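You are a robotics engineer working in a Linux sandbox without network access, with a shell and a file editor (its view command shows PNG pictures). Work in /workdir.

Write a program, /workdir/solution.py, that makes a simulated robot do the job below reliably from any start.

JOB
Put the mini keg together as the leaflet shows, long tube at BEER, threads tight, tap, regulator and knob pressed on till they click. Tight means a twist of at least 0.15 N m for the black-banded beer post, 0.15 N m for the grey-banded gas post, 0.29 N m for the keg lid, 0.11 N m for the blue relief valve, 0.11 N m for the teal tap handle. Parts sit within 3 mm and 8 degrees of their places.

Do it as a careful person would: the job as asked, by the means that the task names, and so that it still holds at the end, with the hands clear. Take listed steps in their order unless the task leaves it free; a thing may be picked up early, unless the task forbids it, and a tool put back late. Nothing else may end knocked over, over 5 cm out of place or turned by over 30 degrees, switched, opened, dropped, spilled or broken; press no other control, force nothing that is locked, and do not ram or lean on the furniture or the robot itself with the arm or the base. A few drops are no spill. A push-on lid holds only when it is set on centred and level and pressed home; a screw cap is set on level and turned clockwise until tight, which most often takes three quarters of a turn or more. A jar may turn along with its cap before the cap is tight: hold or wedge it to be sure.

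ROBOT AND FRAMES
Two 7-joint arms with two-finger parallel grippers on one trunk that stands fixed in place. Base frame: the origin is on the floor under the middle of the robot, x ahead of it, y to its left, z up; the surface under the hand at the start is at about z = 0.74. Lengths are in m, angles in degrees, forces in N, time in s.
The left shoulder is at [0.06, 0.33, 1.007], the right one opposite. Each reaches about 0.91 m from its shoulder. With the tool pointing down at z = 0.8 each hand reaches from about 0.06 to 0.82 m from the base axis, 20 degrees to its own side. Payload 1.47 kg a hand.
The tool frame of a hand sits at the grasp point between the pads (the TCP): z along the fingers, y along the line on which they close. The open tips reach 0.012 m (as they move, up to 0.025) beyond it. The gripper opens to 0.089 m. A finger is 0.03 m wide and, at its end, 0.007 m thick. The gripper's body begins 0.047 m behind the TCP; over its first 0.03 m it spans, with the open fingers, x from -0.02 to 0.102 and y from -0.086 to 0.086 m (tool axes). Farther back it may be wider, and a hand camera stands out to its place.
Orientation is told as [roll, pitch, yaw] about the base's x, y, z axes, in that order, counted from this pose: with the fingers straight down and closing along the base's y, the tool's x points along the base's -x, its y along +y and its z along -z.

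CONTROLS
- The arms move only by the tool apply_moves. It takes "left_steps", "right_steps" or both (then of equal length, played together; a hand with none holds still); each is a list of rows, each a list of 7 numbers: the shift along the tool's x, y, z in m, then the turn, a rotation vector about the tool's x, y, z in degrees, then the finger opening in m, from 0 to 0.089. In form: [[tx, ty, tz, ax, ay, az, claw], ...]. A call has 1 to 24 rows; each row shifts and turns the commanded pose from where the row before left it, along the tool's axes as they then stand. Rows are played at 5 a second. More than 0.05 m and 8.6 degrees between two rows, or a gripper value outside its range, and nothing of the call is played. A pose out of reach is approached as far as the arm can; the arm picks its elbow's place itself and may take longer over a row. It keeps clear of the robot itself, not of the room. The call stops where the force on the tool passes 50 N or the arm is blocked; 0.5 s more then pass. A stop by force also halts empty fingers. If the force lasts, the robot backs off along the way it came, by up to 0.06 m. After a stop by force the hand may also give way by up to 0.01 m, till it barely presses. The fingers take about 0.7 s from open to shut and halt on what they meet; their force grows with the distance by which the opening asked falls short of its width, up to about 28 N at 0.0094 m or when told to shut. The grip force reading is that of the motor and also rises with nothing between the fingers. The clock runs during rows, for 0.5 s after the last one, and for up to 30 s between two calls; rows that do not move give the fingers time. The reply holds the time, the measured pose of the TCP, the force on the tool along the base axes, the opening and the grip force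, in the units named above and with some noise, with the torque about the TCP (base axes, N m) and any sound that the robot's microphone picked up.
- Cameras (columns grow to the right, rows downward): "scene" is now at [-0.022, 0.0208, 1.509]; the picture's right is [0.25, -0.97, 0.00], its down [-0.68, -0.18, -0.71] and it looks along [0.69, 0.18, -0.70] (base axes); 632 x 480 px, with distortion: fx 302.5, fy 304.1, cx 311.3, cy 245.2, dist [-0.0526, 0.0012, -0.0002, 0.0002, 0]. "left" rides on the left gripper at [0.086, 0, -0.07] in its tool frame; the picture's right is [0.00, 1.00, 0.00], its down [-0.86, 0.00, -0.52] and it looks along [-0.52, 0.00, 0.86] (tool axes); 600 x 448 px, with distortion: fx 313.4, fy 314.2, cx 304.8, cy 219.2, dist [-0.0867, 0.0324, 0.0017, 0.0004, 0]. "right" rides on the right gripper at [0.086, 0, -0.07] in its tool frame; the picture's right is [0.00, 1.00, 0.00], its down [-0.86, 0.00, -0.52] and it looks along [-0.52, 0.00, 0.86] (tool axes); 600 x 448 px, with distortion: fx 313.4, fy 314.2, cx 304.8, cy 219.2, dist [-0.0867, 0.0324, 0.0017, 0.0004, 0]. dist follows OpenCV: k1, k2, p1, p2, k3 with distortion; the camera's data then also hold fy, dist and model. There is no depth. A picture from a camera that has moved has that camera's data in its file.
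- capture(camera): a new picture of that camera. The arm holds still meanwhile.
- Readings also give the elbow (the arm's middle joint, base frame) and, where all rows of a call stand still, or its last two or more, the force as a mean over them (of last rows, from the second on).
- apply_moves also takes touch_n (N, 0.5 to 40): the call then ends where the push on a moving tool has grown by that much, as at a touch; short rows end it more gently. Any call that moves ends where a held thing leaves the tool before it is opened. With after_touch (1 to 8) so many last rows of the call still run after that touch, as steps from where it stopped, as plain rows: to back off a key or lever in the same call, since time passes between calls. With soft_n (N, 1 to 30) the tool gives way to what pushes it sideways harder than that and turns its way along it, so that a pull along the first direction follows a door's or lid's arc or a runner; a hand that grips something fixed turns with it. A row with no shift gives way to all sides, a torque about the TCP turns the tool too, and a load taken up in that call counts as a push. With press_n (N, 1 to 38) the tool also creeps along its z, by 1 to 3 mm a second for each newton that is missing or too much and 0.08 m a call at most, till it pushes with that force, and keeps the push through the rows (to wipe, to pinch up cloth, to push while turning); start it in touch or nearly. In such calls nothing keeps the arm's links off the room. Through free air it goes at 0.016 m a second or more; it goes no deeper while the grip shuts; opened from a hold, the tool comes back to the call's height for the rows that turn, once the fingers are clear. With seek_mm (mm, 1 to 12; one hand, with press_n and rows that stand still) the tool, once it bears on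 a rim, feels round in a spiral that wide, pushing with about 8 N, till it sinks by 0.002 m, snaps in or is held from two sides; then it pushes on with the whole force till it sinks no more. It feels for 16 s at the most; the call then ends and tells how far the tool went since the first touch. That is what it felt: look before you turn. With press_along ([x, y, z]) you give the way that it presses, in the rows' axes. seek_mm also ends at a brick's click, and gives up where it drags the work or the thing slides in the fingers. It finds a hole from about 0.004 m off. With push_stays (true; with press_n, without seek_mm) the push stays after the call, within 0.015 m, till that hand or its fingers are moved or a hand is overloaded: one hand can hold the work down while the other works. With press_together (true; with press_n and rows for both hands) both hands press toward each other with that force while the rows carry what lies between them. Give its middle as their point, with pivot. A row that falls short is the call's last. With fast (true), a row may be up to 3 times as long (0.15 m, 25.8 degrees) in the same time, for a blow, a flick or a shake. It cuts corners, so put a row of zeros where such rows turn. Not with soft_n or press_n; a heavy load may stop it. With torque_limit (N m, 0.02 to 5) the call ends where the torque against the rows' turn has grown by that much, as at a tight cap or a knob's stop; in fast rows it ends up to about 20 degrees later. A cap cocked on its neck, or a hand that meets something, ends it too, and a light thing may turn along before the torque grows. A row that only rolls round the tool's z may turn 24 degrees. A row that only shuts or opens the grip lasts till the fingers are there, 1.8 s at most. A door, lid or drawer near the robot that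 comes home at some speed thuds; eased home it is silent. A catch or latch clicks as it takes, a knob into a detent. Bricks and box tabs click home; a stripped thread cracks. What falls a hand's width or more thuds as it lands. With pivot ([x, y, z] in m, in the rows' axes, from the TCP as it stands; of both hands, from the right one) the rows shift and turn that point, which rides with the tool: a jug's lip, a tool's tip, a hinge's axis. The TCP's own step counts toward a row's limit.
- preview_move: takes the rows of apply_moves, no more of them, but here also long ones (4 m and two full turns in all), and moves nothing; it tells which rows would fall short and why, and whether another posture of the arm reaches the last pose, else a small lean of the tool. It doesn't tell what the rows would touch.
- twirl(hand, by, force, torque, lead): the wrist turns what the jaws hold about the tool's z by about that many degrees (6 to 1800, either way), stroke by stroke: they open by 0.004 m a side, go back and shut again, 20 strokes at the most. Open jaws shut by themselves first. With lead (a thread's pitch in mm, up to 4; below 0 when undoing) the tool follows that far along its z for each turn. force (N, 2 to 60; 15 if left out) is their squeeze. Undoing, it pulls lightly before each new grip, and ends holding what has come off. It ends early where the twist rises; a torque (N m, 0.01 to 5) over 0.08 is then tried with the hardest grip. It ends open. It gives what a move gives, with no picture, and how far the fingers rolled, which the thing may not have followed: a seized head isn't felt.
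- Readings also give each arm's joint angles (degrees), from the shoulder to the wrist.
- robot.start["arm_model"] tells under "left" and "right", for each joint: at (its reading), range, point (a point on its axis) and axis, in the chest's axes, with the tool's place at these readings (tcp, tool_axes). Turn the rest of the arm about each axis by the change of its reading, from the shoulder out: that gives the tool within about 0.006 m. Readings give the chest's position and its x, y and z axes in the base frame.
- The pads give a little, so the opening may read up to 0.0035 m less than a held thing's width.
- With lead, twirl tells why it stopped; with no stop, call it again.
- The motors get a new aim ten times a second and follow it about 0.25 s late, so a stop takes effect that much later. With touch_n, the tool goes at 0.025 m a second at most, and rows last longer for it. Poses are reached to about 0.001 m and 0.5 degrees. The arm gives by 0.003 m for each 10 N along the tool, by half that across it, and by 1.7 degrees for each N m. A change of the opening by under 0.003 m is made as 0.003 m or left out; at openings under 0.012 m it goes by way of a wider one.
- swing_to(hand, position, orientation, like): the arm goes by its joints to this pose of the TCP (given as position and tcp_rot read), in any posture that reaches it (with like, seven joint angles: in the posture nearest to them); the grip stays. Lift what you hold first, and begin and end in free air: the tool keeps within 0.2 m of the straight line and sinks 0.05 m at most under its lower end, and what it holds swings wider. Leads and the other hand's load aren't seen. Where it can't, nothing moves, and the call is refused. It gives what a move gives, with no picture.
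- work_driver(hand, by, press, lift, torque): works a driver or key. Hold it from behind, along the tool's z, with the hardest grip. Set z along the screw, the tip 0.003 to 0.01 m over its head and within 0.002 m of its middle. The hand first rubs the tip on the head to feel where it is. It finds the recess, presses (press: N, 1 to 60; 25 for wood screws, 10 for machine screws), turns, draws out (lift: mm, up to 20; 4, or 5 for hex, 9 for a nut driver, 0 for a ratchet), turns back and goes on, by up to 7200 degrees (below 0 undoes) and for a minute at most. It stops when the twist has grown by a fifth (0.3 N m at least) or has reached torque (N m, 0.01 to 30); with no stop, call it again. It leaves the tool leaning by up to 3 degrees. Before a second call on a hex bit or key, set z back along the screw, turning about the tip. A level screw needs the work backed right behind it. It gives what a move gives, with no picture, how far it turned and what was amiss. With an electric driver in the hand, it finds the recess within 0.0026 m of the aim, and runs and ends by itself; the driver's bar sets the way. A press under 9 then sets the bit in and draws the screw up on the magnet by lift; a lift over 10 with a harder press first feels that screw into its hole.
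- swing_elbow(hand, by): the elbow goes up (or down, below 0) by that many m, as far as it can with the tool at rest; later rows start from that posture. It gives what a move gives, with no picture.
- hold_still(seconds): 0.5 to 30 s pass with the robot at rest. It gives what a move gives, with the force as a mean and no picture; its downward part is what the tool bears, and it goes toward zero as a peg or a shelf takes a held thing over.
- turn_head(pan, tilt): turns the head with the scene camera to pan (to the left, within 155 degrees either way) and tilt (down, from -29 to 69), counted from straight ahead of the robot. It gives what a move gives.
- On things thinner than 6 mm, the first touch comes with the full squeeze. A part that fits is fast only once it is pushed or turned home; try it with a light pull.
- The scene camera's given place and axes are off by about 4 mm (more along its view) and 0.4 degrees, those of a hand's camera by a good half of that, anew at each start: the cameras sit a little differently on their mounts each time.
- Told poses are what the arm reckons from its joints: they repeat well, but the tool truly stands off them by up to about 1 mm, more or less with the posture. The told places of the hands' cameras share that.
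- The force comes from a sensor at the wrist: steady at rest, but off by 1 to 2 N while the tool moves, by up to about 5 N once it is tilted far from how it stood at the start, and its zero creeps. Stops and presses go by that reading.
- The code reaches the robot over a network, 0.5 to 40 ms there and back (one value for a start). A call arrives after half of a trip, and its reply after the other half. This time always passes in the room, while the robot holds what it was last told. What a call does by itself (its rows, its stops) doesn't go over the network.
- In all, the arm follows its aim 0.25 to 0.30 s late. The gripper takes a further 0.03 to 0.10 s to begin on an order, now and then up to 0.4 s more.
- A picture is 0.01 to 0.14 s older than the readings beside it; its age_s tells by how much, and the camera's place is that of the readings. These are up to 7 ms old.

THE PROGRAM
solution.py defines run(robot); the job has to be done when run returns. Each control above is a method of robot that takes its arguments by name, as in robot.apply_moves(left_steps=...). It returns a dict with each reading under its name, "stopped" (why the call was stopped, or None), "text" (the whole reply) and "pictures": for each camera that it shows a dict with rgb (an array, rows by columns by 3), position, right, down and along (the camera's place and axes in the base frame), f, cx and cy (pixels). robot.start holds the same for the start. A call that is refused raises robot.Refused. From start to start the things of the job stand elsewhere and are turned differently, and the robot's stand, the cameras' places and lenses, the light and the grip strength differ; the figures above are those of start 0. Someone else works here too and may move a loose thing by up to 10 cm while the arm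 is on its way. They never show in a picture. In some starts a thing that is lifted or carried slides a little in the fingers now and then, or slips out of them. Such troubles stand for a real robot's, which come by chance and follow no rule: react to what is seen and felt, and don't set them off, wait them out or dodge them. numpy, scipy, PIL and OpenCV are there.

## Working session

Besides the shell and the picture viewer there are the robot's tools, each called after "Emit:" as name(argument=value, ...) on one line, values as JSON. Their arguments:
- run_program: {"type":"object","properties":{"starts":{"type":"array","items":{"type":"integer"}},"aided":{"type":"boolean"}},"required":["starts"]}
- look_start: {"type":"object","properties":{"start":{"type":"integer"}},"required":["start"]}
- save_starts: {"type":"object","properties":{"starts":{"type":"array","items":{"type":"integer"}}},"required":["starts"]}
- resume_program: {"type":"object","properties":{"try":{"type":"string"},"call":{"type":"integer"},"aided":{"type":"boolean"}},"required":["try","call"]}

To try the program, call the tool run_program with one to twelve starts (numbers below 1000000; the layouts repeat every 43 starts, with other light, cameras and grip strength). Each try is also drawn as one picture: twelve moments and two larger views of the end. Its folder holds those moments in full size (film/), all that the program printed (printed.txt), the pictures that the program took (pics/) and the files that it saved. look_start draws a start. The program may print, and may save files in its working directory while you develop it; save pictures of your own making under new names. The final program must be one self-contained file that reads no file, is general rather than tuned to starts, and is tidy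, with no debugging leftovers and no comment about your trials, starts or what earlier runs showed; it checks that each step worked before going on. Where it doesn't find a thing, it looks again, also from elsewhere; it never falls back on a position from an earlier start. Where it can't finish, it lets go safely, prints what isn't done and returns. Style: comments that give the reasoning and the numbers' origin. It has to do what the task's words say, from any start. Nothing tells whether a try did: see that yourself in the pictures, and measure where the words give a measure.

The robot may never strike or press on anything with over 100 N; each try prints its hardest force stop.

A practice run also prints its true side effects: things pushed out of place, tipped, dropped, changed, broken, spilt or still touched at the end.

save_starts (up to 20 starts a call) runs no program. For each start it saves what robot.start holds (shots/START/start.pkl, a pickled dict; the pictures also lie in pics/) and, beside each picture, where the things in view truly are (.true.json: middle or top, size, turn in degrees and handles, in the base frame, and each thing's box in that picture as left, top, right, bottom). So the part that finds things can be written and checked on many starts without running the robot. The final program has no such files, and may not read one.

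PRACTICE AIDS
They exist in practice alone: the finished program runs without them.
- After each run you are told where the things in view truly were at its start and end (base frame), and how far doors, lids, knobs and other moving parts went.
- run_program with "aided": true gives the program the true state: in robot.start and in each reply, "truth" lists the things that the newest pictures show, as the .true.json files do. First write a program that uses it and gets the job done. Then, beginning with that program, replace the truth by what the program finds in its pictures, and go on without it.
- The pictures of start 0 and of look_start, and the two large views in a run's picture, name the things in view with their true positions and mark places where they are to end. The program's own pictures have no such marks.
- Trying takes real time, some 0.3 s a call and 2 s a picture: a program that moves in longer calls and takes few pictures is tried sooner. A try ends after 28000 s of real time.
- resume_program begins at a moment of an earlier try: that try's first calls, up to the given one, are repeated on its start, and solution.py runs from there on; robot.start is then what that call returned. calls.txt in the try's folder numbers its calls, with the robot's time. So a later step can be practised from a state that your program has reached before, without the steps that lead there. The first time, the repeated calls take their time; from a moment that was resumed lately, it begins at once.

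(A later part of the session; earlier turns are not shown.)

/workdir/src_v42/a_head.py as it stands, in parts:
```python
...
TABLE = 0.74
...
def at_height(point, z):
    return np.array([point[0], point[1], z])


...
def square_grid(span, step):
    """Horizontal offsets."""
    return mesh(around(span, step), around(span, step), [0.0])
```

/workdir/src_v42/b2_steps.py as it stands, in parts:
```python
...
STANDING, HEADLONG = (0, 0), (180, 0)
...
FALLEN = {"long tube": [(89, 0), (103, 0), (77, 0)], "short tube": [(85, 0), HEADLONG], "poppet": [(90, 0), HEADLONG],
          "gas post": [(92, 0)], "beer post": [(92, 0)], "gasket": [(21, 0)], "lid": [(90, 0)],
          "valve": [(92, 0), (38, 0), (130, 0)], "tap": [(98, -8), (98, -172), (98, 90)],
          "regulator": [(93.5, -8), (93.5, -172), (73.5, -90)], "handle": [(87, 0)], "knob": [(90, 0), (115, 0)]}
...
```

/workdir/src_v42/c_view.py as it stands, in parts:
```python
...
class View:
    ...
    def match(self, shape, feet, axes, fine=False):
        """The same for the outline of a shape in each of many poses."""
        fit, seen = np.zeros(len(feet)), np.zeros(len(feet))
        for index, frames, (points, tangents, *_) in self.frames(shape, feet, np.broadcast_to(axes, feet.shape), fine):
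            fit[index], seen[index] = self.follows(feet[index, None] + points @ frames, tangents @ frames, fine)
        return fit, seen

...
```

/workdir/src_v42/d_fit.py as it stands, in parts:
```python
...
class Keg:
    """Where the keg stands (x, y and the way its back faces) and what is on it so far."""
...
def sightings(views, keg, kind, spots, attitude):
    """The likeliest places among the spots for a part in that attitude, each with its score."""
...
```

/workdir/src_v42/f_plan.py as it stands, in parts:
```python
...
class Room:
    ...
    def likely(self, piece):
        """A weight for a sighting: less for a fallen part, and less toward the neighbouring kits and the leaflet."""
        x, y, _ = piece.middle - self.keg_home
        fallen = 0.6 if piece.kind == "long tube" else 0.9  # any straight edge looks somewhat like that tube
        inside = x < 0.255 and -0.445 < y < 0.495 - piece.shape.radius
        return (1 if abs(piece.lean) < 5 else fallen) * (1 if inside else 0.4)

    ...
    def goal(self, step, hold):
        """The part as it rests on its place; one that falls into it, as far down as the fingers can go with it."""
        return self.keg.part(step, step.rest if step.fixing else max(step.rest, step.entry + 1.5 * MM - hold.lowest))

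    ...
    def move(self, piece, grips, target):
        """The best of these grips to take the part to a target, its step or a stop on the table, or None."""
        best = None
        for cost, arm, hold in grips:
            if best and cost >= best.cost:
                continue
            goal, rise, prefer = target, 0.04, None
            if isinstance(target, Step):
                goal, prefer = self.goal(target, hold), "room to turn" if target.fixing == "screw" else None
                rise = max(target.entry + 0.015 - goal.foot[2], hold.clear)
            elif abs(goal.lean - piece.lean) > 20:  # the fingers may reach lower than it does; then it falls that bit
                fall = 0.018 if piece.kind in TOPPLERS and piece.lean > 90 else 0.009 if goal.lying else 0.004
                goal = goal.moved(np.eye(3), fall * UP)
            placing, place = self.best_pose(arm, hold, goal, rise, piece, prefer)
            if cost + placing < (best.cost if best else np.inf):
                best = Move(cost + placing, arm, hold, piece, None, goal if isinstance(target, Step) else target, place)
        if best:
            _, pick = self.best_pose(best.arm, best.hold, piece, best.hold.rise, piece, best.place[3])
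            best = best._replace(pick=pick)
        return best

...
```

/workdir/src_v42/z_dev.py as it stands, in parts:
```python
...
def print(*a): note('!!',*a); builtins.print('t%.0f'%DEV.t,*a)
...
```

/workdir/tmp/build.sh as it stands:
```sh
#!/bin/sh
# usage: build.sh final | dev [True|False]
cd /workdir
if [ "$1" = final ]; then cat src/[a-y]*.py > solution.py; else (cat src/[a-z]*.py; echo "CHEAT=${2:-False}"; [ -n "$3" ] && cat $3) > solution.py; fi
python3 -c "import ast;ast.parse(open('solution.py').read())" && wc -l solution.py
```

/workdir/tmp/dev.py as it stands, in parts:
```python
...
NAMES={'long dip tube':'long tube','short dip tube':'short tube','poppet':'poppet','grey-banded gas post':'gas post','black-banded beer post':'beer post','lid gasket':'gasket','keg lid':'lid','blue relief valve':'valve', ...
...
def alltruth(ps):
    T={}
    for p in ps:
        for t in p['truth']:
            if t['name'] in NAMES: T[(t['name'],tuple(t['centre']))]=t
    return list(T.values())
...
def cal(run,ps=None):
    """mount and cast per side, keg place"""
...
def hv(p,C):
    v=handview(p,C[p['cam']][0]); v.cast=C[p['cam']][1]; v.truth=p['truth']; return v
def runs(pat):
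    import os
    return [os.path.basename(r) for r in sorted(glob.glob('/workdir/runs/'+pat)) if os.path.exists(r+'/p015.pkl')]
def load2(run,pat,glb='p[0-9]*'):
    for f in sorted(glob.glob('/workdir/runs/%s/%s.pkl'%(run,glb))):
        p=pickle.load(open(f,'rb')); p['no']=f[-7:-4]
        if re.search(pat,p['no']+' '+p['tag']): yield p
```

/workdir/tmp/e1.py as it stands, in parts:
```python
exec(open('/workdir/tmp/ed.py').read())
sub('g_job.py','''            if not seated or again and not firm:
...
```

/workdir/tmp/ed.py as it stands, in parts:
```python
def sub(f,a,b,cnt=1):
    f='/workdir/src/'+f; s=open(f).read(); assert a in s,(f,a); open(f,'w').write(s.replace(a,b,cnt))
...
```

```bash
cd /workdir && sed -n 36,37p runs/045_start108/log.txt | cut -c1-900; sed -n 293,336p runs/045_start108/log.txt | cut -c1-220; echo; grep -n -E "MISSED|^stock" runs/045_start110/log.txt | cut -c1-700; grep -n -A12 "== plan valve" runs/045_start110/log.txt | cut -c1-200
```

```text
!! MISSED valve [-0.132 -0.348  0.74 ]
stock [('long tube', [0.649, 0.347, 0.748], 0), ('short tube', [0.516, 0.178, 0.74], 0), ('poppet', [0.633, 0.204, 0.76], 0), ('poppet', [0.639, 0.252, 0.76], 0), ('beer post', [0.623, -0.091, 0.74], 0), ('gas post', [0.485, 0.34, 0.74], 0), ('gasket', [0.453, 0.251, 0.74], 0), ('lid', [0.387, -0.132, 0.74], 0), ('valve', [0.413, -0.304, 0.742], 38), ('tap', [0.577, -0.151, 0.74], 0), ('regulator', [0.591, -0.314, 0.74], 0), ('handle', [0.354, 0.008, 0.74], 0), ('knob', [0.589, -0.217, 0.74], 0)] keg [ 0.5498  0.0508 -0.3629] leaflet [ 0.7468  0.1388 -4.    ]
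      TRUE [ 1.1 -1.   0. ] tilt 0 yaw 143.0
      CHECK lid [ 0.5 -0.5  0. ] 0
== plan valve right cost 7.0 tilt 13 width 21 pick [  0.4191  -0.2962   0.7698  53.6539 -25.    ] place [  0.3822   0.1617   0.7717 105.      13.    ]
#229 t431.2 l fly n12 fast=1.0 0.3376 0.5799 1.0988 h30.1 t-0.2 F-0.5,-0.8,0.4  g0.0/21 q3=-27 q7=-2 
#230 t434.3 r fly n13 fast=1.0 0.4190 -0.2965 0.8056 h53.6 t-25.2 F-0.1,-1.0,0.1  g34.7/0 q3=-22 q7=-30 
#231   pic 042 approach valve
      confirm lying [-0.7 -1.2  0.4] heading 50 lean 38 -79.0 0
#232 t436.9 r descend n9 touch_=5.0 0.4191 -0.2955 0.7697 h49.6 t-25.2 F-0.1,-1.1,0.1  g34.7/0 q3=-22 q7=-28 
#233 t437.8 r grasp n1  0.4191 -0.2955 0.7698 h49.6 t-25.2 F-0.2,-1.0,0.3  g20.6/28 q3=-22 q7=-28 
#234 t438.8 r rise n2  0.4193 -0.2958 0.8049 h49.6 t-25.2 F0.0,-1.0,0.0  g20.6/28 q3=-22 q7=-28 
#235 t443.9 r fly n22  0.3823 0.1617 0.8031 h105.1 t12.9 F-0.9,0.2,0.4  g20.6/28 q3=3 q7=-63 
#236 t445.8 r lower n7 touch_=6.0 0.3825 0.1618 0.7799 h105.1 t12.9 F-0.9,0.3,0.3  g20.6/28 q3=2 q7=-64 
#237 t448.0 r lower n10 touch_=2.5 0.3824 0.1616 0.7680 h105.1 t12.9 F-0.8,0.2,1.0  g20.6/28 q3=2 q7=-65 row 8: 
#238 t449.0 r release n1  0.3823 0.1616 0.7679 h105.1 t12.9 F-0.9,0.2,0.5  g30.4/0 q3=2 q7=-65 
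#239 t449.9 r rise n2  0.3823 0.1616 0.8034 h105.1 t12.9 F-1.1,0.2,0.4  g30.4/0 q3=2 q7=-63 
== plan valve left cost 2.5 tilt -5 width 21 pick [ 0.3798  0.1706  0.7737  7.5    -5.    ] place [ 0.5487  0.05    0.9557  0.     -5.    ]
#240 t455.3 r fly n19 fast=1.0 0.3382 -0.5813 1.0972 h-30.1 t0.1 F-0.3,0.0,0.2  g0.0/23 q3=-38 q7=3 
#241 t458.6 l fly n14 fast=1.0 0.3794 0.1696 0.8089 h7.5 t-5.0 F-0.5,-0.6,0.4  g34.7/0 q3=15 q7=29 
#242   pic 043 approach valve
      confirm err [-2.   7.   9.2] nose None moved 2.0
!! BAD CONFIRM valve
== plan valve left cost 7.5 tilt 38 width 21 pick [  0.3807   0.1626   0.7658 -77.2495   0.    ] place [  0.4399   0.2321   0.7729 262.5     38.    ]
#243 t463.0 l fly n13 fast=1.0 0.3802 0.1619 0.8016 h-77.5 t0.0 F-0.3,-1.1,0.2  g34.7/0 q3=7 q7=-50 
#244   pic 044 approach valve
      confirm lying [0.5 0.6 0.4] heading -84 lean 38 -15.0 38
#245 t465.5 l descend n9 touch_=5.0 0.3807 0.1619 0.7664 h-84.0 t-0.0 F-0.5,-0.8,0.2  g34.7/0 q3=7 q7=-56 
#246 t466.6 l grasp n1  0.3806 0.1619 0.7664 h-84.5 t-0.0 F-0.4,-0.9,0.3  g21.3/28 q3=7 q7=-56 
#247 t467.6 l rise n2  0.3802 0.1624 0.8013 h-84.5 t-0.0 F-0.4,-0.8,0.1  g21.3/28 q3=8 q7=-57 
#248 t469.8 l fly n8  0.4406 0.2322 0.8028 h-97.6 t38.0 F0.3,-2.7,0.9  g21.3/27 q3=-9 q7=-141 
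#249 t471.7 l lower n7 touch_=6.0 0.4403 0.2322 0.7789 h-97.5 t38.0 F0.3,-2.6,0.7  g20.6/28 q3=-8 q7=-144 
#250 t473.8 l lower n10 touch_=2.5 0.4397 0.2318 0.7694 h-97.6 t38.0 F0.0,-2.5,1.4  g20.6/28 q3=-8 q7=-146 row 7: 
#251 t474.7 l release n1  0.4397 0.2318 0.7694 h-97.6 t38.0 F0.0,-2.5,1.2  g31.1/0 q3=-8 q7=-146 
#252 t475.7 l rise n2  0.4394 0.2317 0.8047 h-97.5 t38.0 F0.0,-2.9,0.8  g31.1/0 q3=-9 q7=-140 
== plan valve left cost 1.8 tilt -5 width 21 pick [ 0.4395  0.2305  0.7737  0.     -5.    ] place [ 0.5487  0.05    0.9557  0.     -5.    ]
#253 t479.4 l fly n12 fast=1.0 0.4397 0.2303 0.8086 h0.0 t-5.2 F-0.8,-0.8,0.3  g35.3/0 q3=18 q7=14 
#254   pic 045 approach valve
      confirm err [-0.4  0.5  0. ] nose None moved 1.0
#255 t481.9 l descend n9 touch_=5.0 0.4403 0.2306 0.7734 h0.0 t-5.2 F-0.6,-0.8,0.3  g35.3/0 q3=17 q7=16 
#256 t482.9 l grasp n1  0.4402 0.2305 0.7734 h0.0 t-5.2 F-0.4,-1.1,0.4  g20.6/28 q3=17 q7=16 
#257 t483.8 l rise n2  0.4397 0.2306 0.8087 h0.0 t-5.2 F-1.1,-1.2,0.3  g20.6/28 q3=18 q7=14 
#258 t487.0 l fly n13  0.5235 0.0496 0.9949 h0.0 t-5.2 F-0.7,-0.9,0.0  g20.6/28 q3=29 q7=35 
#259   pic 046 sight valve
      sight: in hand moved [-0.6  0.   0.1] lean -0.0 0.0 keg moved [ 0.  -0.3] site [0.3 0. ] true-believed [ 0.7 -0.4  0.5] tilt 0
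#260 t489.1 l set_on n7  0.5506 0.0497 0.9632 h0.0 t-5.2 F-0.5,-1.1,0.3  g20.6/28 q3=27 q7=35 

36:!! MISSED valve [-0.171 -0.309  0.74 ]
37:stock [('long tube', [0.653, 0.298, 0.748], 0), ('short tube', [0.531, 0.191, 0.74], 0), ('poppet', [0.645, 0.155, 0.76], 0), ('poppet', [0.648, 0.202, 0.76], 0), ('beer post', [0.56, 0.137, 0.74], 0), ('gas post', [0.492, 0.321, 0.74], 0), ('gasket', [0.454, 0.166, 0.74], 0), ('lid', [0.389, 0.056, 0.74], 0), ('valve', [0.374, -0.317, 0.742], 38), ('tap', [0.638, -0.135, 0.74], 0), ('regulator', [0.682, -0.288, 0.74], 0), ('handle', [0.624, -0.317, 0.74], 0), ('knob', [0.343, -0.209, 0.74], 0)] keg [ 0.5501  0.0003 -0.1169] leaflet [ 0.7471  0.0283 -7.5   ]
281:stock [('lid', [0.418, 0.041, 0.74], 0), ('valve', [0.377, -0.308, 0.74], 0), ('tap', [0.639, -0.135, 0.74], 0), ('regulator', [0.682, -0.287, 0.74], 0), ('handle', [0.623, -0.317, 0.74], 0), ('knob', [0.343, -0.207, 0.74], 0)] keg [ 0.5498  0.0008 -0.2669] leaflet [ 0.7471  0.0283 -7.5   ]
319:stock [('lid', [0.417, 0.036, 0.74], 0), ('valve', [0.377, -0.308, 0.74], 0), ('tap', [0.638, -0.135, 0.74], 0), ('regulator', [0.682, -0.287, 0.74], 0), ('handle', [0.624, -0.317, 0.74], 0), ('knob', [0.343, -0.209, 0.74], 0)] keg [ 0.5498  0.0006 -0.2669] leaflet [ 0.7471  0.0283 -7.5   ]
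393:== plan valve right cost 2.7 tilt -10 width 21 pick [  0.3771  -0.3081   0.7747  22.5    -10.    ] place [  0.5499   0.001    0.9567  60.     -10.    ]
394-#314 t539.0 r fly n12 fast=1.0 0.3763 -0.3083 0.8100 h22.5 t-10.1 F-0.4,0.1,0.2  g34.8/0 q3=-12 q7=-12 
395-#315   pic 062 approach valve
396-      confirm err [ 0.2 -0.5  0. ] nose None moved 2.0
397-#316 t541.6 r descend n10 touch_=5.0 0.3784 -0.3095 0.7758 h22.5 t-10.1 F-0.3,0.1,0.6  g34.8/0 q3=-12 q7=-14 
398-#317 t542.5 r grasp n1  0.3784 -0.3095 0.7758 h22.5 t-10.1 F-0.5,0.1,0.5  g20.8/28 q3=-12 q7=-14 
399-#318 t543.5 r rise n2  0.3790 -0.3095 0.8100 h22.5 t-10.1 F-0.2,0.0,-0.1  g20.8/27 q3=-12 q7=-13 
400-#319 t547.4 r fly n17  0.5369 -0.0218 0.9986 h60.0 t-10.1 F-0.5,0.1,0.2  g20.8/28 q3=3 q7=-24 
401-#320   pic 063 sight valve
402-      sight: in hand moved [-0.6  0.   0.1] lean -0.0 0.0 keg moved [-0.1 -0.7] site [0.4 0.3] true-believed [ 0.7 -0.3  0.2] tilt 0
403-#321 t549.4 r set_on n7  0.5501 0.0007 0.9660 h59.9 t-10.1 F0.3,0.0,0.1  g20.8/28 q3=4 q7=-23 
404-#322 t551.1 r lower n7 touch_=7.0 0.5496 -0.0002 0.9577 h59.9 t-10.1 F0.0,-0.3,0.8  g20.8/28 q3=4 q7=-23 row 6: 
405-      SET True aim err [0.9 0.1] foot z 0.9219
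```

```bash
cd /workdir && cat > tmp/t110.py <<'E'
import glob,re,collections
st=collections.defaultdict(list)
for f in sorted(glob.glob('runs/03[4-9]_*/log.txt')+glob.glob('runs/04*/log.txt')):
    cur=None
    for l in open(f):
        m=re.match(r'== plan (.*?) (left|right) cost \S+ tilt (\S+) width (\S+)',l)
        if m: cur=[m[1],float(m[3]),f.split('/')[1],0,0]; st[m[1]].append(cur)
        if cur and 'SET ' in l: cur[3]+=1
        if cur and 'CAUGHT False' in l: cur[4]+=1
for k,v in st.items():
    v=[c for c in v if c[3]]
    by=collections.defaultdict(list)
    for c in v: by[5*round(c[1]/5)].append(c[3])
    print(k,{t:(len(n),[x for x in n if x>1]) for t,n in sorted(by.items())})
E
python3 tmp/t110.py; cat tmp/dev.py | cut -c1-200
```

```text
long tube {0: (15, []), 5: (26, []), 10: (6, []), 15: (6, []), 20: (8, [2]), 25: (2, []), 30: (1, []), 55: (1, []), 65: (1, [3])}
short tube {-20: (11, []), -10: (5, []), -5: (4, []), 0: (32, []), 5: (7, []), 10: (2, []), 50: (1, [2]), 55: (3, []), 60: (4, [])}
poppet {-5: (4, []), 0: (109, []), 5: (10, []), 10: (2, []), 15: (7, []), 25: (1, []), 55: (2, [])}
gas post {-20: (6, []), -10: (8, [2]), -5: (7, []), 0: (36, []), 10: (1, []), 15: (1, []), 30: (1, [6])}
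beer post {-20: (4, []), -10: (15, []), -5: (11, [2]), 0: (21, [2]), 5: (4, []), 15: (1, []), 25: (4, []), 55: (1, [])}
gasket {0: (43, [])}
lid {-20: (2, [6]), -10: (7, [2]), -5: (16, [2]), 0: (29, [2, 3, 4, 2, 3, 2, 5]), 5: (4, []), 10: (2, [2]), 20: (3, []), 30: (1, []), 45: (1, []), 50: (1, [])}
valve {-10: (8, []), -5: (10, []), 0: (28, [6]), 5: (1, []), 10: (2, []), 20: (1, [])}
tap {-20: (2, []), -10: (7, []), -5: (1, []), 0: (29, []), 5: (2, []), 10: (2, []), 15: (2, []), 20: (1, []), 30: (1, [])}
regulator {-10: (10, []), -5: (1, []), 0: (20, []), 5: (6, []), 10: (11, []), 15: (6, []), 25: (3, [])}
knob {-20: (7, []), -10: (3, []), -5: (9, []), 0: (15, []), 5: (4, []), 10: (7, []), 15: (6, []), 20: (1, []), 25: (1, []), 50: (1, [])}
handle {-30: (1, []), -20: (3, [2, 6]), -10: (6, []), -5: (5, []), 0: (27, []), 5: (4, [2, 2]), 10: (2, [])}
import pickle,glob,sys,re,time
for _f in sorted(glob.glob('/workdir/src/[a-y]*_*.py')): exec(open(_f).read())
np.set_printoptions(precision=4,suppress=True,linewidth=200)
NAMES={'long dip tube':'long tube','short dip tube':'short tube','poppet':'poppet','grey-banded gas post':'gas post','black-banded beer post':'beer post','lid gasket':'gasket','keg lid':'lid','blue re
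def load(run,pat=''):
    out=[]
    for f in sorted(glob.glob(glob.glob('/workdir/runs/%s'%run)[0]+'/p[0-9]*.pkl')):
        p=pickle.load(open(f,'rb')); p['no']=f[-7:-4]
        if re.search(pat,p['no']+' '+p['tag']): out.append(p)
    return out
def truefoot(t):
    n=NAMES[t['name']]; c=np.array(t['centre']); off={'tap':0.016,'regulator':0.0045}.get(n,0)
    return at_height(c-off*level(np.array(t['yaw']-90.)),t['foot_top_z'][0])
def crop(v,shape,foot,axis=UP,size=260,half=None,draw=True,label=''):
    axis=np.array(axis,float); mid=foot+axis*shape.height/2; c=v.project(mid); d=np.linalg.norm(mid-v.position)
    half=half or 1.25*np.hypot(shape.radius,shape.height/2)/d*v.focal[0]+4; k=size/2/half
    M=np.array([[k,0,size/2-k*c[0]],[0,k,size/2-k*c[1]]]); im=cv2.warpAffine(v.rgb,M,(size,size),flags=cv2.INTER_CUBIC)
    im=(255*np.clip(im/max(np.percentile(im,98),60),0,1)**0.8).astype(np.uint8)
    if draw:
      for idx,fr,(P,T,*_) in v.frames(shape,foot[None],axis[None],True):
        for q in v.project(foot+P@fr[0]): cv2.circle(im,tuple(int(x) for x in np.round(16*(k*(q-c)+size/2))),8,(255,0,255),-1,cv2.LINE_AA,4)
    cv2.putText(im,label,(2,12),0,0.4,(255,255,0)); return im
def sheet(ims,cols,name='a'):
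    ims=list(ims)
    while len(ims)%cols: ims.append(ims[0]*0)
    cv2.imwrite('/workdir/tmp/%s.png'%name,np.vstack([np.hstack(ims[i:i+cols]) for i in range(0,len(ims),cols)])[...,::-1])
def local(v,shape,foot,r=0.008,axis=UP):
    for rad,st,fine in ((r,0.0007,False),(0.0012,0.0003,True),(0.0003,0.0001,True)):
        F=foot+square_grid(rad,st); s,_=v.match(shape,F,axis,fine); foot=F[s.argmax()]
    return foot,s.max()
def kegtruth(ps):
    for p in ps:
        for t in p['truth'] or []:
            if t['name']=='mini keg': return np.array([*t['centre'][:2],0.9])
def calib(ps,k,shapes=None,verbose=False):
    vs=[View(p) for p in ps]; S=shapes or (PORT,NECK,PORT); mount=np.zeros(6); kp=np.array([k[0],k[1],0.])
    pts=lambda kp:[np.array([kp[0],kp[1],0.9])+s*0.068*level(np.array(90+kp[2])) for s in (-1,0,1)]
    for it in range(2):
        obs=[]
        for v in vs:
            v.remount(mount)
            for i,(sh,f) in enumerate(zip(S,pts(kp))):
                g,s=local(v,sh,f,0.009 if it==0 else 0.002); px=v.project(g+UP*sh.height)
                if s>0.25 and 10<px[0]<590 and 10<px[1]<(270 if abs(px[0]-300)<60 else 330): obs.append((v,i,px,s))
        def res(x):
            r=[]
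            for v,i,px,s in obs:
                v.remount(x[:6]); r+=list((v.project(pts(x[6:])[i]+UP*S[i].height)-px)/0.5)
            return np.r_[r,x[:3]/0.003,x[3:6]/0.005]
        o=least_squares(res,np.r_[mount,kp],x_scale=[.001]*8+[.1],loss='soft_l1'); mount,kp=o.x[:6],o.x[6:]
    r=res(o.x)[:-6]*0.5
    if verbose: print('mount',mount*1000,'keg',(kp[:2]-k[:2])*1000,'%.2f'%kp[2],'n',len(obs),'rms %.2f'%r.std(),'s',np.round([o_[3] for o_ in obs],2))
    return mount,kp,vs
def frame_of(rpy): return Rotation.from_euler('xyz', rpy, degrees=True).as_matrix() @ np.diag([-1.,1,-1])
def handview(p,m):
    r=p['read']; h=p['cam']; R=frame_of(r[h+'_tcp_rot']); v=View(p,m,(np.array(r[h+"_position"]),R))
    for b in finger_boxes(r[h+'_finger_gap']): v.hide(corners(b+np.array([[-1],[1]])*0.001)@R.T+r[h+'_position'])
    return v
def alltruth(ps):
    T={}
    for p in ps:
        for t in p['truth']:
            if t['name'] in NAMES: T[(t['name'],tuple(t['centre']))]=t
    return list(T.values())
def keg_at(p):
    k=Keg(); k.place=p['keg'].copy()
    for st in STEPS[:len(STEPS)-p['todo']]:
        k.add(st)
    return k
def overlay(v,items,c,half,size=400,label='',gamma=0.7):
    k=size/2/half; M=np.array([[k,0,size/2-k*c[0]],[0,k,size/2-k*c[1]]]); im=cv2.warpAffine(v.rgb,M,(size,size),flags=cv2.INTER_CUBIC)
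    im=(255*np.clip(im/max(np.percentile(im,98),60),0,1)**gamma).astype(np.uint8)
    for shape,foot,axis,*col in items:
      for idx,fr,(P,T,*_) in v.frames(shape,foot[None],np.array(axis)[None],True):
        for q in v.project(foot+P@fr[0]): cv2.circle(im,tuple(int(x) for x in np.round(16*(k*(q-c)+size/2))),8,col[0] if col else (255,0,255),-1,cv2.LINE_AA,4)
    cv2.putText(im,label,(2,12),0,0.45,(255,255,0)); return im

def recal(run,ps=None):
    """mounts as the present code would find them"""
    import os
    f='/workdir/tmp/mount_%s.pkl'%run
    if os.path.exists(f): return pickle.load(open(f,'rb'))
    ps=ps or load(run); out={}
    for side in('right','left'):
        mine=[p for p in ps if p['cam']==side][:7]; vs=[handview(p,np.zeros(6)) for p in mine]; k=Keg(); k.place=mine[3]['keg'].copy()
        out[side]=k.calibrate(vs[:3],finger_tip(vs[3:])); out[side+'keg']=k.place
    pickle.dump(out,open(f,'wb')); return out

def cal(run,ps=None):
    """mount and cast per side, keg place"""
    import os
    f='/workdir/tmp/cal_%s.pkl'%run
    if os.path.exists(f): return pickle.load(open(f,'rb'))
    ps=ps or load(run); out={}
    for side in('right','left'):
        mine=[p for p in ps if p['cam']==side][:7]; vs=[handview(p,np.zeros(6)) for p in mine]; k=Keg(); k.place=mine[3]['keg'].copy()
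        m=k.calibrate(vs[:3],finger_tip(vs[3:])); out[side]=(m,k.cast(vs[:3])); out['keg']=k.place
    pickle.dump(out,open(f,'wb')); return out
def hv(p,C):
    v=handview(p,C[p['cam']][0]); v.cast=C[p['cam']][1]; v.truth=p['truth']; return v
def runs(pat):
    import os
    return [os.path.basename(r) for r in sorted(glob.glob('/workdir/runs/'+pat)) if os.path.exists(r+'/p015.pkl')]
def load2(run,pat,glb='p[0-9]*'):
    for f in sorted(glob.glob('/workdir/runs/%s/%s.pkl'%(run,glb))):
        p=pickle.load(open(f,'rb')); p['no']=f[-7:-4]
        if re.search(pat,p['no']+' '+p['tag']): yield p
```

```bash
cd /workdir && cat tmp/t42.py | cut -c1-220; cat > tmp/t111.py <<'E'
exec(open('/workdir/tmp/dev.py').read())
from multiprocessing import Pool
def one(run):
    ps=[p for p in load2(run,'',"p0[01]*") if int(p['no'])<=15]; C=cal(run,ps)
    vs=[hv(p,C) for p in ps if p['cam']!='scene']; k=Keg(); k.place=C['keg'].copy()
    out=[]
    for kind in ('valve','knob'):
        T=[t for t in alltruth(ps) if NAMES[t['name']]==kind]
        if not T: continue
        spots=at_height(T[-1]['centre'],TABLE)+square_grid(0.008,0.004)
        out.append(kind+' tilt %d '%T[-1]['tilt']+' '.join('%s:%.2f'%(a[0],max([s for s,_ in sightings(vs,k,kind,spots,a)],default=0)) for a in (STANDING,*FALLEN[kind])))
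    return run,out
with Pool(2) as P:
    for r,o in P.imap(one,runs('04[045]_*')): print(r,' | '.join(o))
E
timeout 550 python3 tmp/t111.py
```

```text
exec(open('/workdir/tmp/dev.py').read())
import os
from multiprocessing import Pool
def boxmid(q): return q.middle+(0 if q.nose is None else q.nose*{'tap':0.016,'regulator':0.0045}[q.kind])
class R: start=None
_share=share_out
def share_out(found,kinds):
    Job.found=found; return _share(found,kinds)
def sets(run,ps):
    hand=[p for p in ps if p['cam']!='scene']
    if not os.environ.get('NOFIRST'): yield 'first',hand[:14]
    if os.environ.get('FIRST'): return
    rest=hand[14:]; cur=[]
    for p in rest+[None]:
        if p and p['tag'].startswith('sweep'): cur.append(p)
        else:
            if len(cur)>=8: yield cur[0]['no'],cur[:8]
            if len(cur)>=16: yield cur[0]['no']+'+',cur[:16]
            cur=[]
def job_for(run,ps,C,S):
    j=Job.__new__(Job); j.room=Room([]); j.keg=j.room.keg; last=S[-1]
    k=keg_at(last); j.keg.tops=k.tops if run<'025' or run>='027' else Keg().tops; j.keg.place=C['keg'] if S[0]['no']<'005' else last['keg']
    j.room.leaflet.place=ps[15]['leaflet'] if 'leaflet' in ps[15] else np.array([2.,0,0]); j.steps=STEPS[len(STEPS)-last['todo']:] if run<'025' or run>='027' else list(STEPS); j.room.fence(); j.room.stand=ps[15].get('sta
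    return j
def one(run):
    ps=load(run); C=cal(run,ps); out=[]; rows=[]
    for name,S in sets(run,ps):
        j=job_for(run,ps,C,S); vs=[hv(p,C) for p in S]; t0=time.time(); j.take_stock(vs); dt=time.time()-t0
        T={}
        for p in S:
            for t in p['truth']:
                if t['name'] in NAMES and NAMES[t['name']] in [s.kind for s in j.steps] and not(apart(np.array(t['centre']),j.keg.place)<0.1): T[(t['name'],tuple(np.round(t['centre'],2)))]=t
        T=list(T.values()); msg=[]
        def ok(q,t): return NAMES[t['name']]==q.kind and np.linalg.norm(boxmid(q)-t['centre'])<0.007 and (abs(abs(q.lean)-t['tilt'])<10 or t['tilt']>30 and q.kind in STUBBY+('gasket',))
        for t in T:
            kind=NAMES[t['name']]; m=[q for q in j.room.loose if ok(q,t)]; sc=max([s for s,q in j.found if ok(q,t)],default=0)
            dn=wrap(bearing(m[0].nose)-t['yaw']+90) if m and m[0].nose is not None and t['tilt']<5 else 0
            rival=max([(s,q.kind,round(q.lean)) for s,q in j.found if np.linalg.norm(q.middle-t['centre'])<0.03 and not ok(q,t)],default=(0,'',0))
            rows.append((kind,t['tilt']>8,True,sc,dn,max([s for s,q in j.found if q.kind==kind and np.linalg.norm(q.middle-t['centre'])<0.04 and not ok(q,t)],default=0)/(sc+1e-3)))
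            if not m or abs(dn)>6 or t['tilt']>8: msg.append('  %s %s tilt %d rel %s score %.2f nose %.0f rival %.2f %s %d'%('ok' if m else 'MISSED',kind,t['tilt'],(np.array(t['centre'])-j.keg.site(0,0.74)).round(3),sc,d
        for s,q in j.found:
            if not any(np.linalg.norm(q.middle-t['centre'])<0.04 for t in T):
                rows.append((q.kind,not q.upright,False,s,0))
                if q in j.room.loose or s>0.18: msg.append('  %s %s lean %d rel %s %.2f'%('FALSE' if q in j.room.loose else 'ghost',q.kind,q.lean,(q.middle-j.keg.site(0,0.74)).round(3),s))
        out.append('\n'.join(['%s %s %.0fs'%(run,name,dt)]+msg))
    return '\n'.join(out),rows
if __name__=='__main__':
    cv2.setNumThreads(1); rs=sum([runs(a) for a in sys.argv[1:]],[]); rows=[]
    with Pool(2) as P:
        for o,r in P.imap(one,rs): print(o,flush=True); rows+=r
    for k in SHAPES:
        for ly in (False,True):
            a=sorted(r[3] for r in rows if r[:3]==(k,ly,True)); b=sorted(r[3] for r in rows if r[:3]==(k,ly,False))
            if a or b: print('%-10s %s'%(k,'lying' if ly else 'up   '),'true',np.round(a[:3],2),'med %.2f'%(np.median(a) if a else 0),'false',np.round(b[-3:],2),'rival',np.round(sorted(r[5] for r in rows if r[:3]==(k,ly,
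040_start70 valve tilt 0 0:0.63 92:0.43 38:0.57 130:0.36 | knob tilt 0 0:0.57 90:0.39 115:0.42
040_start71 valve tilt 0 0:0.53 92:0.43 38:0.53 130:0.37 | knob tilt 0 0:0.59 90:0.48 115:0.49
040_start72 valve tilt 0 0:0.55 92:0.46 38:0.59 130:0.46 | knob tilt 0 0:0.47 90:0.30 115:0.30
040_start73 valve tilt 0 0:0.67 92:0.42 38:0.56 130:0.38 | knob tilt 0 0:0.61 90:0.46 115:0.48
040_start74 valve tilt 0 0:0.66 92:0.51 38:0.61 130:0.47 | knob tilt 0 0:0.64 90:0.43 115:0.45
040_start87 valve tilt 0 0:0.56 92:0.43 38:0.60 130:0.48 | knob tilt 0 0:0.57 90:0.37 115:0.44
040_start88 valve tilt 0 0:0.64 92:0.41 38:0.57 130:0.40 | knob tilt 0 0:0.57 90:0.46 115:0.49
040_start96 valve tilt 0 0:0.61 92:0.40 38:0.53 130:0.33 | knob tilt 0 0:0.54 90:0.44 115:0.45
044_start105 valve tilt 0 0:0.59 92:0.42 38:0.50 130:0.35 | knob tilt 0 0:0.46 90:0.33 115:0.39
044_start106 valve tilt 0 0:0.65 92:0.47 38:0.63 130:0.44 | knob tilt 0 0:0.56 90:0.35 115:0.42
044_start107 valve tilt 0 0:0.69 92:0.41 38:0.60 130:0.39 | knob tilt 0 0:0.58 90:0.43 115:0.47
044_start108 valve tilt 0 0:0.57 92:0.49 38:0.61 130:0.48 | knob tilt 0 0:0.59 90:0.34 115:0.40
044_start109 valve tilt 0 0:0.60 92:0.42 38:0.54 130:0.40 | knob tilt 0 0:0.52 90:0.39 115:0.41
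044_start110 valve tilt 0 0:0.61 92:0.54 38:0.67 130:0.51 | knob tilt 0 0:0.62 90:0.47 115:0.48
044_start111 valve tilt 0 0:0.62 92:0.44 38:0.56 130:0.38 | knob tilt 0 0:0.57 90:0.33 115:0.39
044_start112 valve tilt 0 0:0.66 92:0.46 38:0.59 130:0.42 | knob tilt 0 0:0.62 90:0.37 115:0.38
044_start113 valve tilt 0 0:0.65 92:0.43 38:0.57 130:0.37 | knob tilt 0 0:0.62 90:0.42 115:0.43
044_start114 valve tilt 0 0:0.56 92:0.42 38:0.50 130:0.39 | knob tilt 0 0:0.59 90:0.48 115:0.46
044_start115 valve tilt 0 0:0.62 92:0.48 38:0.59 130:0.46 | knob tilt 0 0:0.57 90:0.29 115:0.32
044_start116 valve tilt 0 0:0.60 92:0.39 38:0.49 130:0.34 | knob tilt 0 0:0.57 90:0.47 115:0.50
045_start105 valve tilt 0 0:0.58 92:0.41 38:0.49 130:0.34 | knob tilt 0 0:0.55 90:0.37 115:0.39
045_start107 valve tilt 0 0:0.69 92:0.44 38:0.59 130:0.39 | knob tilt 0 0:0.57 90:0.44 115:0.47
045_start108 valve tilt 0 0:0.56 92:0.47 38:0.60 130:0.45 | knob tilt 0 0:0.60 90:0.34 115:0.40
045_start109 valve tilt 0 0:0.59 92:0.42 38:0.56 130:0.41 | knob tilt 0 0:0.52 90:0.39 115:0.42
045_start110 valve tilt 0 0:0.57 92:0.51 38:0.64 130:0.50 | knob tilt 0 0:0.61 90:0.47 115:0.46
045_start117 valve tilt 0 0:0.60 92:0.45 38:0.59 130:0.44 | knob tilt 0 0:0.62 90:0.39 115:0.45
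```

```bash
cd /workdir && python3 - <<'E'
exec(open('tmp/ed.py').read())
sub('src/f_plan.py','''        fallen = 0.6 if piece.kind == "long tube" else 0.9  # any straight edge looks somewhat like that tube
''','''        # Any straight edge looks somewhat like the long tube, and from afar an upright valve much like a leaning one.
        fallen = {"long tube": 0.6, "valve": 0.8}.get(piece.kind, 0.9)
''')
sub('src/f_plan.py','''                rise = max(target.entry + 0.015 - goal.foot[2], hold.clear)
''','''                rise = max(target.entry + 0.015 - goal.foot[2], hold.clear)
                cost += 6 * (piece.kind == "handle" and hold.tilt < -15)  # so held, it tips along the line of sight
''')
E
cat >> tmp/t110.py <<'E'
print()
for k,v in st.items():
    for c in v:
        if c[3]>1: print(c)
E
python3 tmp/t110.py | tail -28
```

```text
tap {-20: (2, []), -10: (7, []), -5: (1, []), 0: (29, []), 5: (2, []), 10: (2, []), 15: (2, []), 20: (1, []), 30: (1, [])}
regulator {-10: (10, []), -5: (1, []), 0: (20, []), 5: (6, []), 10: (11, []), 15: (6, []), 25: (3, [])}
knob {-20: (7, []), -10: (3, []), -5: (9, []), 0: (15, []), 5: (4, []), 10: (7, []), 15: (6, []), 20: (1, []), 25: (1, []), 50: (1, [])}
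handle {-30: (1, []), -20: (3, [2, 6]), -10: (6, []), -5: (5, []), 0: (27, []), 5: (4, [2, 2]), 10: (2, [])}

['long tube', 64.0, '035_start0', 3, 0]
['long tube', 20.0, '044_start114', 2, 0]
['short tube', 50.0, '041_start99', 2, 0]
['gas post', 30.0, '037_start47', 6, 4]
['gas post', -10.0, '044_start115', 2, 1]
['beer post', -5.0, '040_start96', 2, 0]
['beer post', 0.0, '044_start112', 2, 0]
['lid', -20.0, '038_start50', 6, 0]
['lid', 0.0, '038_start51', 2, 1]
['lid', 0.0, '038_start52', 3, 1]
['lid', 0.0, '038_start52', 4, 1]
['lid', -5.0, '038_start55', 2, 0]
['lid', -10.0, '038_start58', 2, 1]
['lid', 0.0, '039_start61', 2, 1]
['lid', 0.0, '039_start62', 3, 2]
['lid', 0.0, '039_start63', 2, 1]
['lid', 0.0, '039_start65', 5, 1]
['lid', 10.0, '039_start69', 2, 1]
['valve', 0.0, '038_start59', 6, 6]
['handle', -20.0, '044_start109', 2, 1]
['handle', 5.0, '044_start112', 2, 1]
['handle', 5.0, '044_start115', 2, 1]
['handle', -20.0, '045_start109', 6, 6]Traceback (most recent call last):
  File "<stdin>", line 2, in <module>
  File "<string>", line 2, in sub
FileNotFoundError: [Errno 2] No such file or directory: '/workdir/src/src/f_plan.py'
```

```bash
cd /workdir && python3 - <<'E'
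exec(open('tmp/ed.py').read())
sub('f_plan.py','''        fallen = 0.6 if piece.kind == "long tube" else 0.9  # any straight edge looks somewhat like that tube
''','''        # Any straight edge looks somewhat like the long tube, and from afar an upright valve much like a leaning one.
        fallen = {"long tube": 0.6, "valve": 0.8}.get(piece.kind, 0.9)
''')
sub('f_plan.py','''                rise = max(target.entry + 0.015 - goal.foot[2], hold.clear)
''','''                rise = max(target.entry + 0.015 - goal.foot[2], hold.clear)
                cost += 6 * (piece.kind == "handle" and hold.tilt < -15)  # so held, it tips along the line of sight
''')
E
diff -r src src_v42; awk 'length>120{print FILENAME": "FNR}' src/[a-y]*.py; grep -n -E "== plan|SET|CHECK|TRUE|confirm|sight:|CAUGHT|TIGHT|FINISH|!!" runs/037_start47/log.txt | grep -A32 "plan gas post" | cut -c1-200
```

```text
diff -r src/f_plan.py src_v42/f_plan.py
42,43c42
<         # Any straight edge looks somewhat like the long tube, and from afar an upright valve much like a leaning one.
<         fallen = {"long tube": 0.6, "valve": 0.8}.get(piece.kind, 0.9)
---
>         fallen = 0.6 if piece.kind == "long tube" else 0.9  # any straight edge looks somewhat like that tube
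186d184
<                 cost += 6 * (piece.kind == "handle" and hold.tilt < -15)  # so held, it tips along the line of sight
169:== plan gas post left cost 1.8 tilt -10 width 25 pick [  0.7633   0.2089   0.7776 105.     -10.    ] place [  0.5506   0.0689   0.9421  82.5    -10.    ]
172:!! gas post: it is no longer where it was
178:      CHECK gas post None 0.99
197:!! MISSED beer post [ 0.133 -0.021  0.74 ]
198:!! MISSED gas post [0.266 0.278 0.74 ]
200:!! no plan gas post [ 0.133 -0.021  0.74 ]
213:== plan gas post right cost 5.0 tilt 30 width 25 pick [  0.6846  -0.0237   0.7796 112.5     30.    ] place [  0.5427   0.0867   0.9441 105.      30.    ]
216:      confirm err [-132.  -299.2    0. ] nose None moved 327.0
217:!! BAD CONFIRM gas post
223:      sight: in hand moved [0. 0. 0.] lean 0.1 0.0 keg moved [-0.1 -0.8] site [0.3 0. ] 
226:      SET True aim err [-0.7 -0.1] foot z 0.9005
230:      CAUGHT False
238:      sight: in hand moved [-0.1  0.  -0.1] lean -0.1 0.0 keg moved [ 0.2 -0.9] site [0.1 0.1] 
243:      SET True aim err [-0.3  1.7] foot z 0.9003
247:      CAUGHT False
253:      sight: in hand moved [-0.4  0.  -0.2] lean 0.6 0.0 keg moved [-0.9 -0.6] site [-0.  -0.1] 
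258:      SET True aim err [-3.2  1.4] foot z 0.9002
262:      CAUGHT False
269:      sight: in hand moved [-0.7  0.  -0.4] lean 0.1 0.0 keg moved [-1.9  1.1] site [ 0.  -0.2] 
274:      SET True aim err [-0.4  0.4] foot z 0.8989
278:      CAUGHT False
287:      sight: in hand moved [-0.4  0.  -0.2] lean -0.0 0.0 keg moved [ 0.1 -0.7] site [-0.2 -0.1] 
292:      SET False aim err [0.1 1.6] foot z 0.9102
297:      sight: in hand moved [-0.3  0.  -0.2] lean -0.1 0.0 keg moved [0.2 0. ] site [-0.1  0.3] 
302:      SET False aim err [-2.4  1.9] foot z 0.9095
305:!! gas post: it would not go on
316:      CHECK gas post None [ 0.18  0.87  0.46 34.  ]
337:!! MISSED gas post [0.282 0.255 0.74 ]
358:== plan gas post left cost 2.2 tilt 15 width 25 pick [ 0.8154  0.2781  0.7784  7.5    15.    ] place [ 0.5386  0.0902  0.9429 37.5    15.    ]
362:      confirm err [-0.7  0.9  0. ] nose None moved 0.0
368:      sight: in hand moved [0.2 0.  0. ] lean 0.0 0.0 keg moved [0. 0.] site [-1.1  0.4] true-believed [ 0.9 -0.4 -0.1] tilt 0
371:      SET True aim err [ 0.3 -0.7] foot z 0.9045
376:      CAUGHT True
382:      confirm err [ 0.5 -0.1 -0.5] nose None moved 1.0
403:      TIGHT True gas post 0.232 turned 1614
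409:      TRUE [-0.2 -0.8  0. ] tilt 0 yaw -101.0
410:      CHECK gas post [0. 0. 1.] [ 0.43  0.81  0.41 24.75]
411:== plan beer post right cost 4.0 tilt -20 width 25 pick [  0.684   -0.0197   0.779  300.     -20.    ] place [  0.5292  -0.0425   0.9435  67.5    -20.    ]
416:      confirm err [ 0.3 -0.2  0. ] nose None moved 1.0
423:      sight: in hand moved [-0.9  0.   0.3] lean -0.1 0.0 keg moved [-0.2  0. ] site [0.4 0.1] true-believed [ 1.3 -0.6  0.3] tilt 0
426:      SET True aim err [ 1.4 -0. ] foot z 0.9047
431:      CAUGHT True
436:      confirm err [ 1.2 -0.4 -0.2] nose None moved 1.0
453:      TIGHT True beer post 0.210 turned 1065
459:      TRUE [ 0.3 -0.2  0. ] tilt 0 yaw 170.0
460:      CHECK beer post [ 0. -1.  0.] [ 0.38  0.68  0.35 18.5 ]
461:== plan gasket right cost 2.5 tilt 0 width 10 pick [ 0.3521  0.0216  0.7675 52.5     0.    ] place [ 0.5186  0.0432  0.9425 37.5     0.    ]
464:      confirm err [ 0.  -0.2  0. ] nose None moved 1.0
470:      sight: in hand moved [ 0.1  0.  -0. ] lean -1.0 0.0 keg moved [ 0.3 -0.3] site [0.2 0.2] true-believed [-1.1 -0.2  0.5] tilt 0
473:      SET True aim err [-1.3  0.3] foot z 0.9143
479:      TRUE [-0.8  0.3  0. ] tilt 0 yaw 156.0
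480:      CHECK gasket [-1.5  0.8  0. ] [0.81 0.97 0.79 0.63]
481:== plan lid right cost 0.6 tilt -5 width 58 pick [ 0.4718 -0.3476  0.765  67.5    -5.    ] place [ 0.5336  0.0232  0.938  67.5    -5.    ]
484:      confirm err [-0.1  0.5  0. ] nose None moved 1.0
490:      sight: in hand moved [-0.9  0.   0.1] lean -1.2 0.0 keg moved [-0.6  0. ] site [0.3 0.5] true-believed [ 0.8  0.5 -0.2] tilt 0
493:      SET True aim err [ 0.6 -0.1] foot z 0.9121
498:      CAUGHT True
503:      confirm err [ 0.5 -0.3  0.1] nose None moved 1.0
527:      TIGHT True lid 0.460 turned 1084
533:      TRUE [-0.5  0.   0. ] tilt 0 yaw -107.0
534:      CHECK lid [0. 0. 0.] [ 0.57  0.99  0.01 43.  ]
```

```bash
cd /workdir && sh tmp/build.sh dev False; du -sh runs; df -h /workdir | tail -1
```

```text
2396 solution.py
18G	runs
/dev/vda        252G   20G   62G  25% /
```

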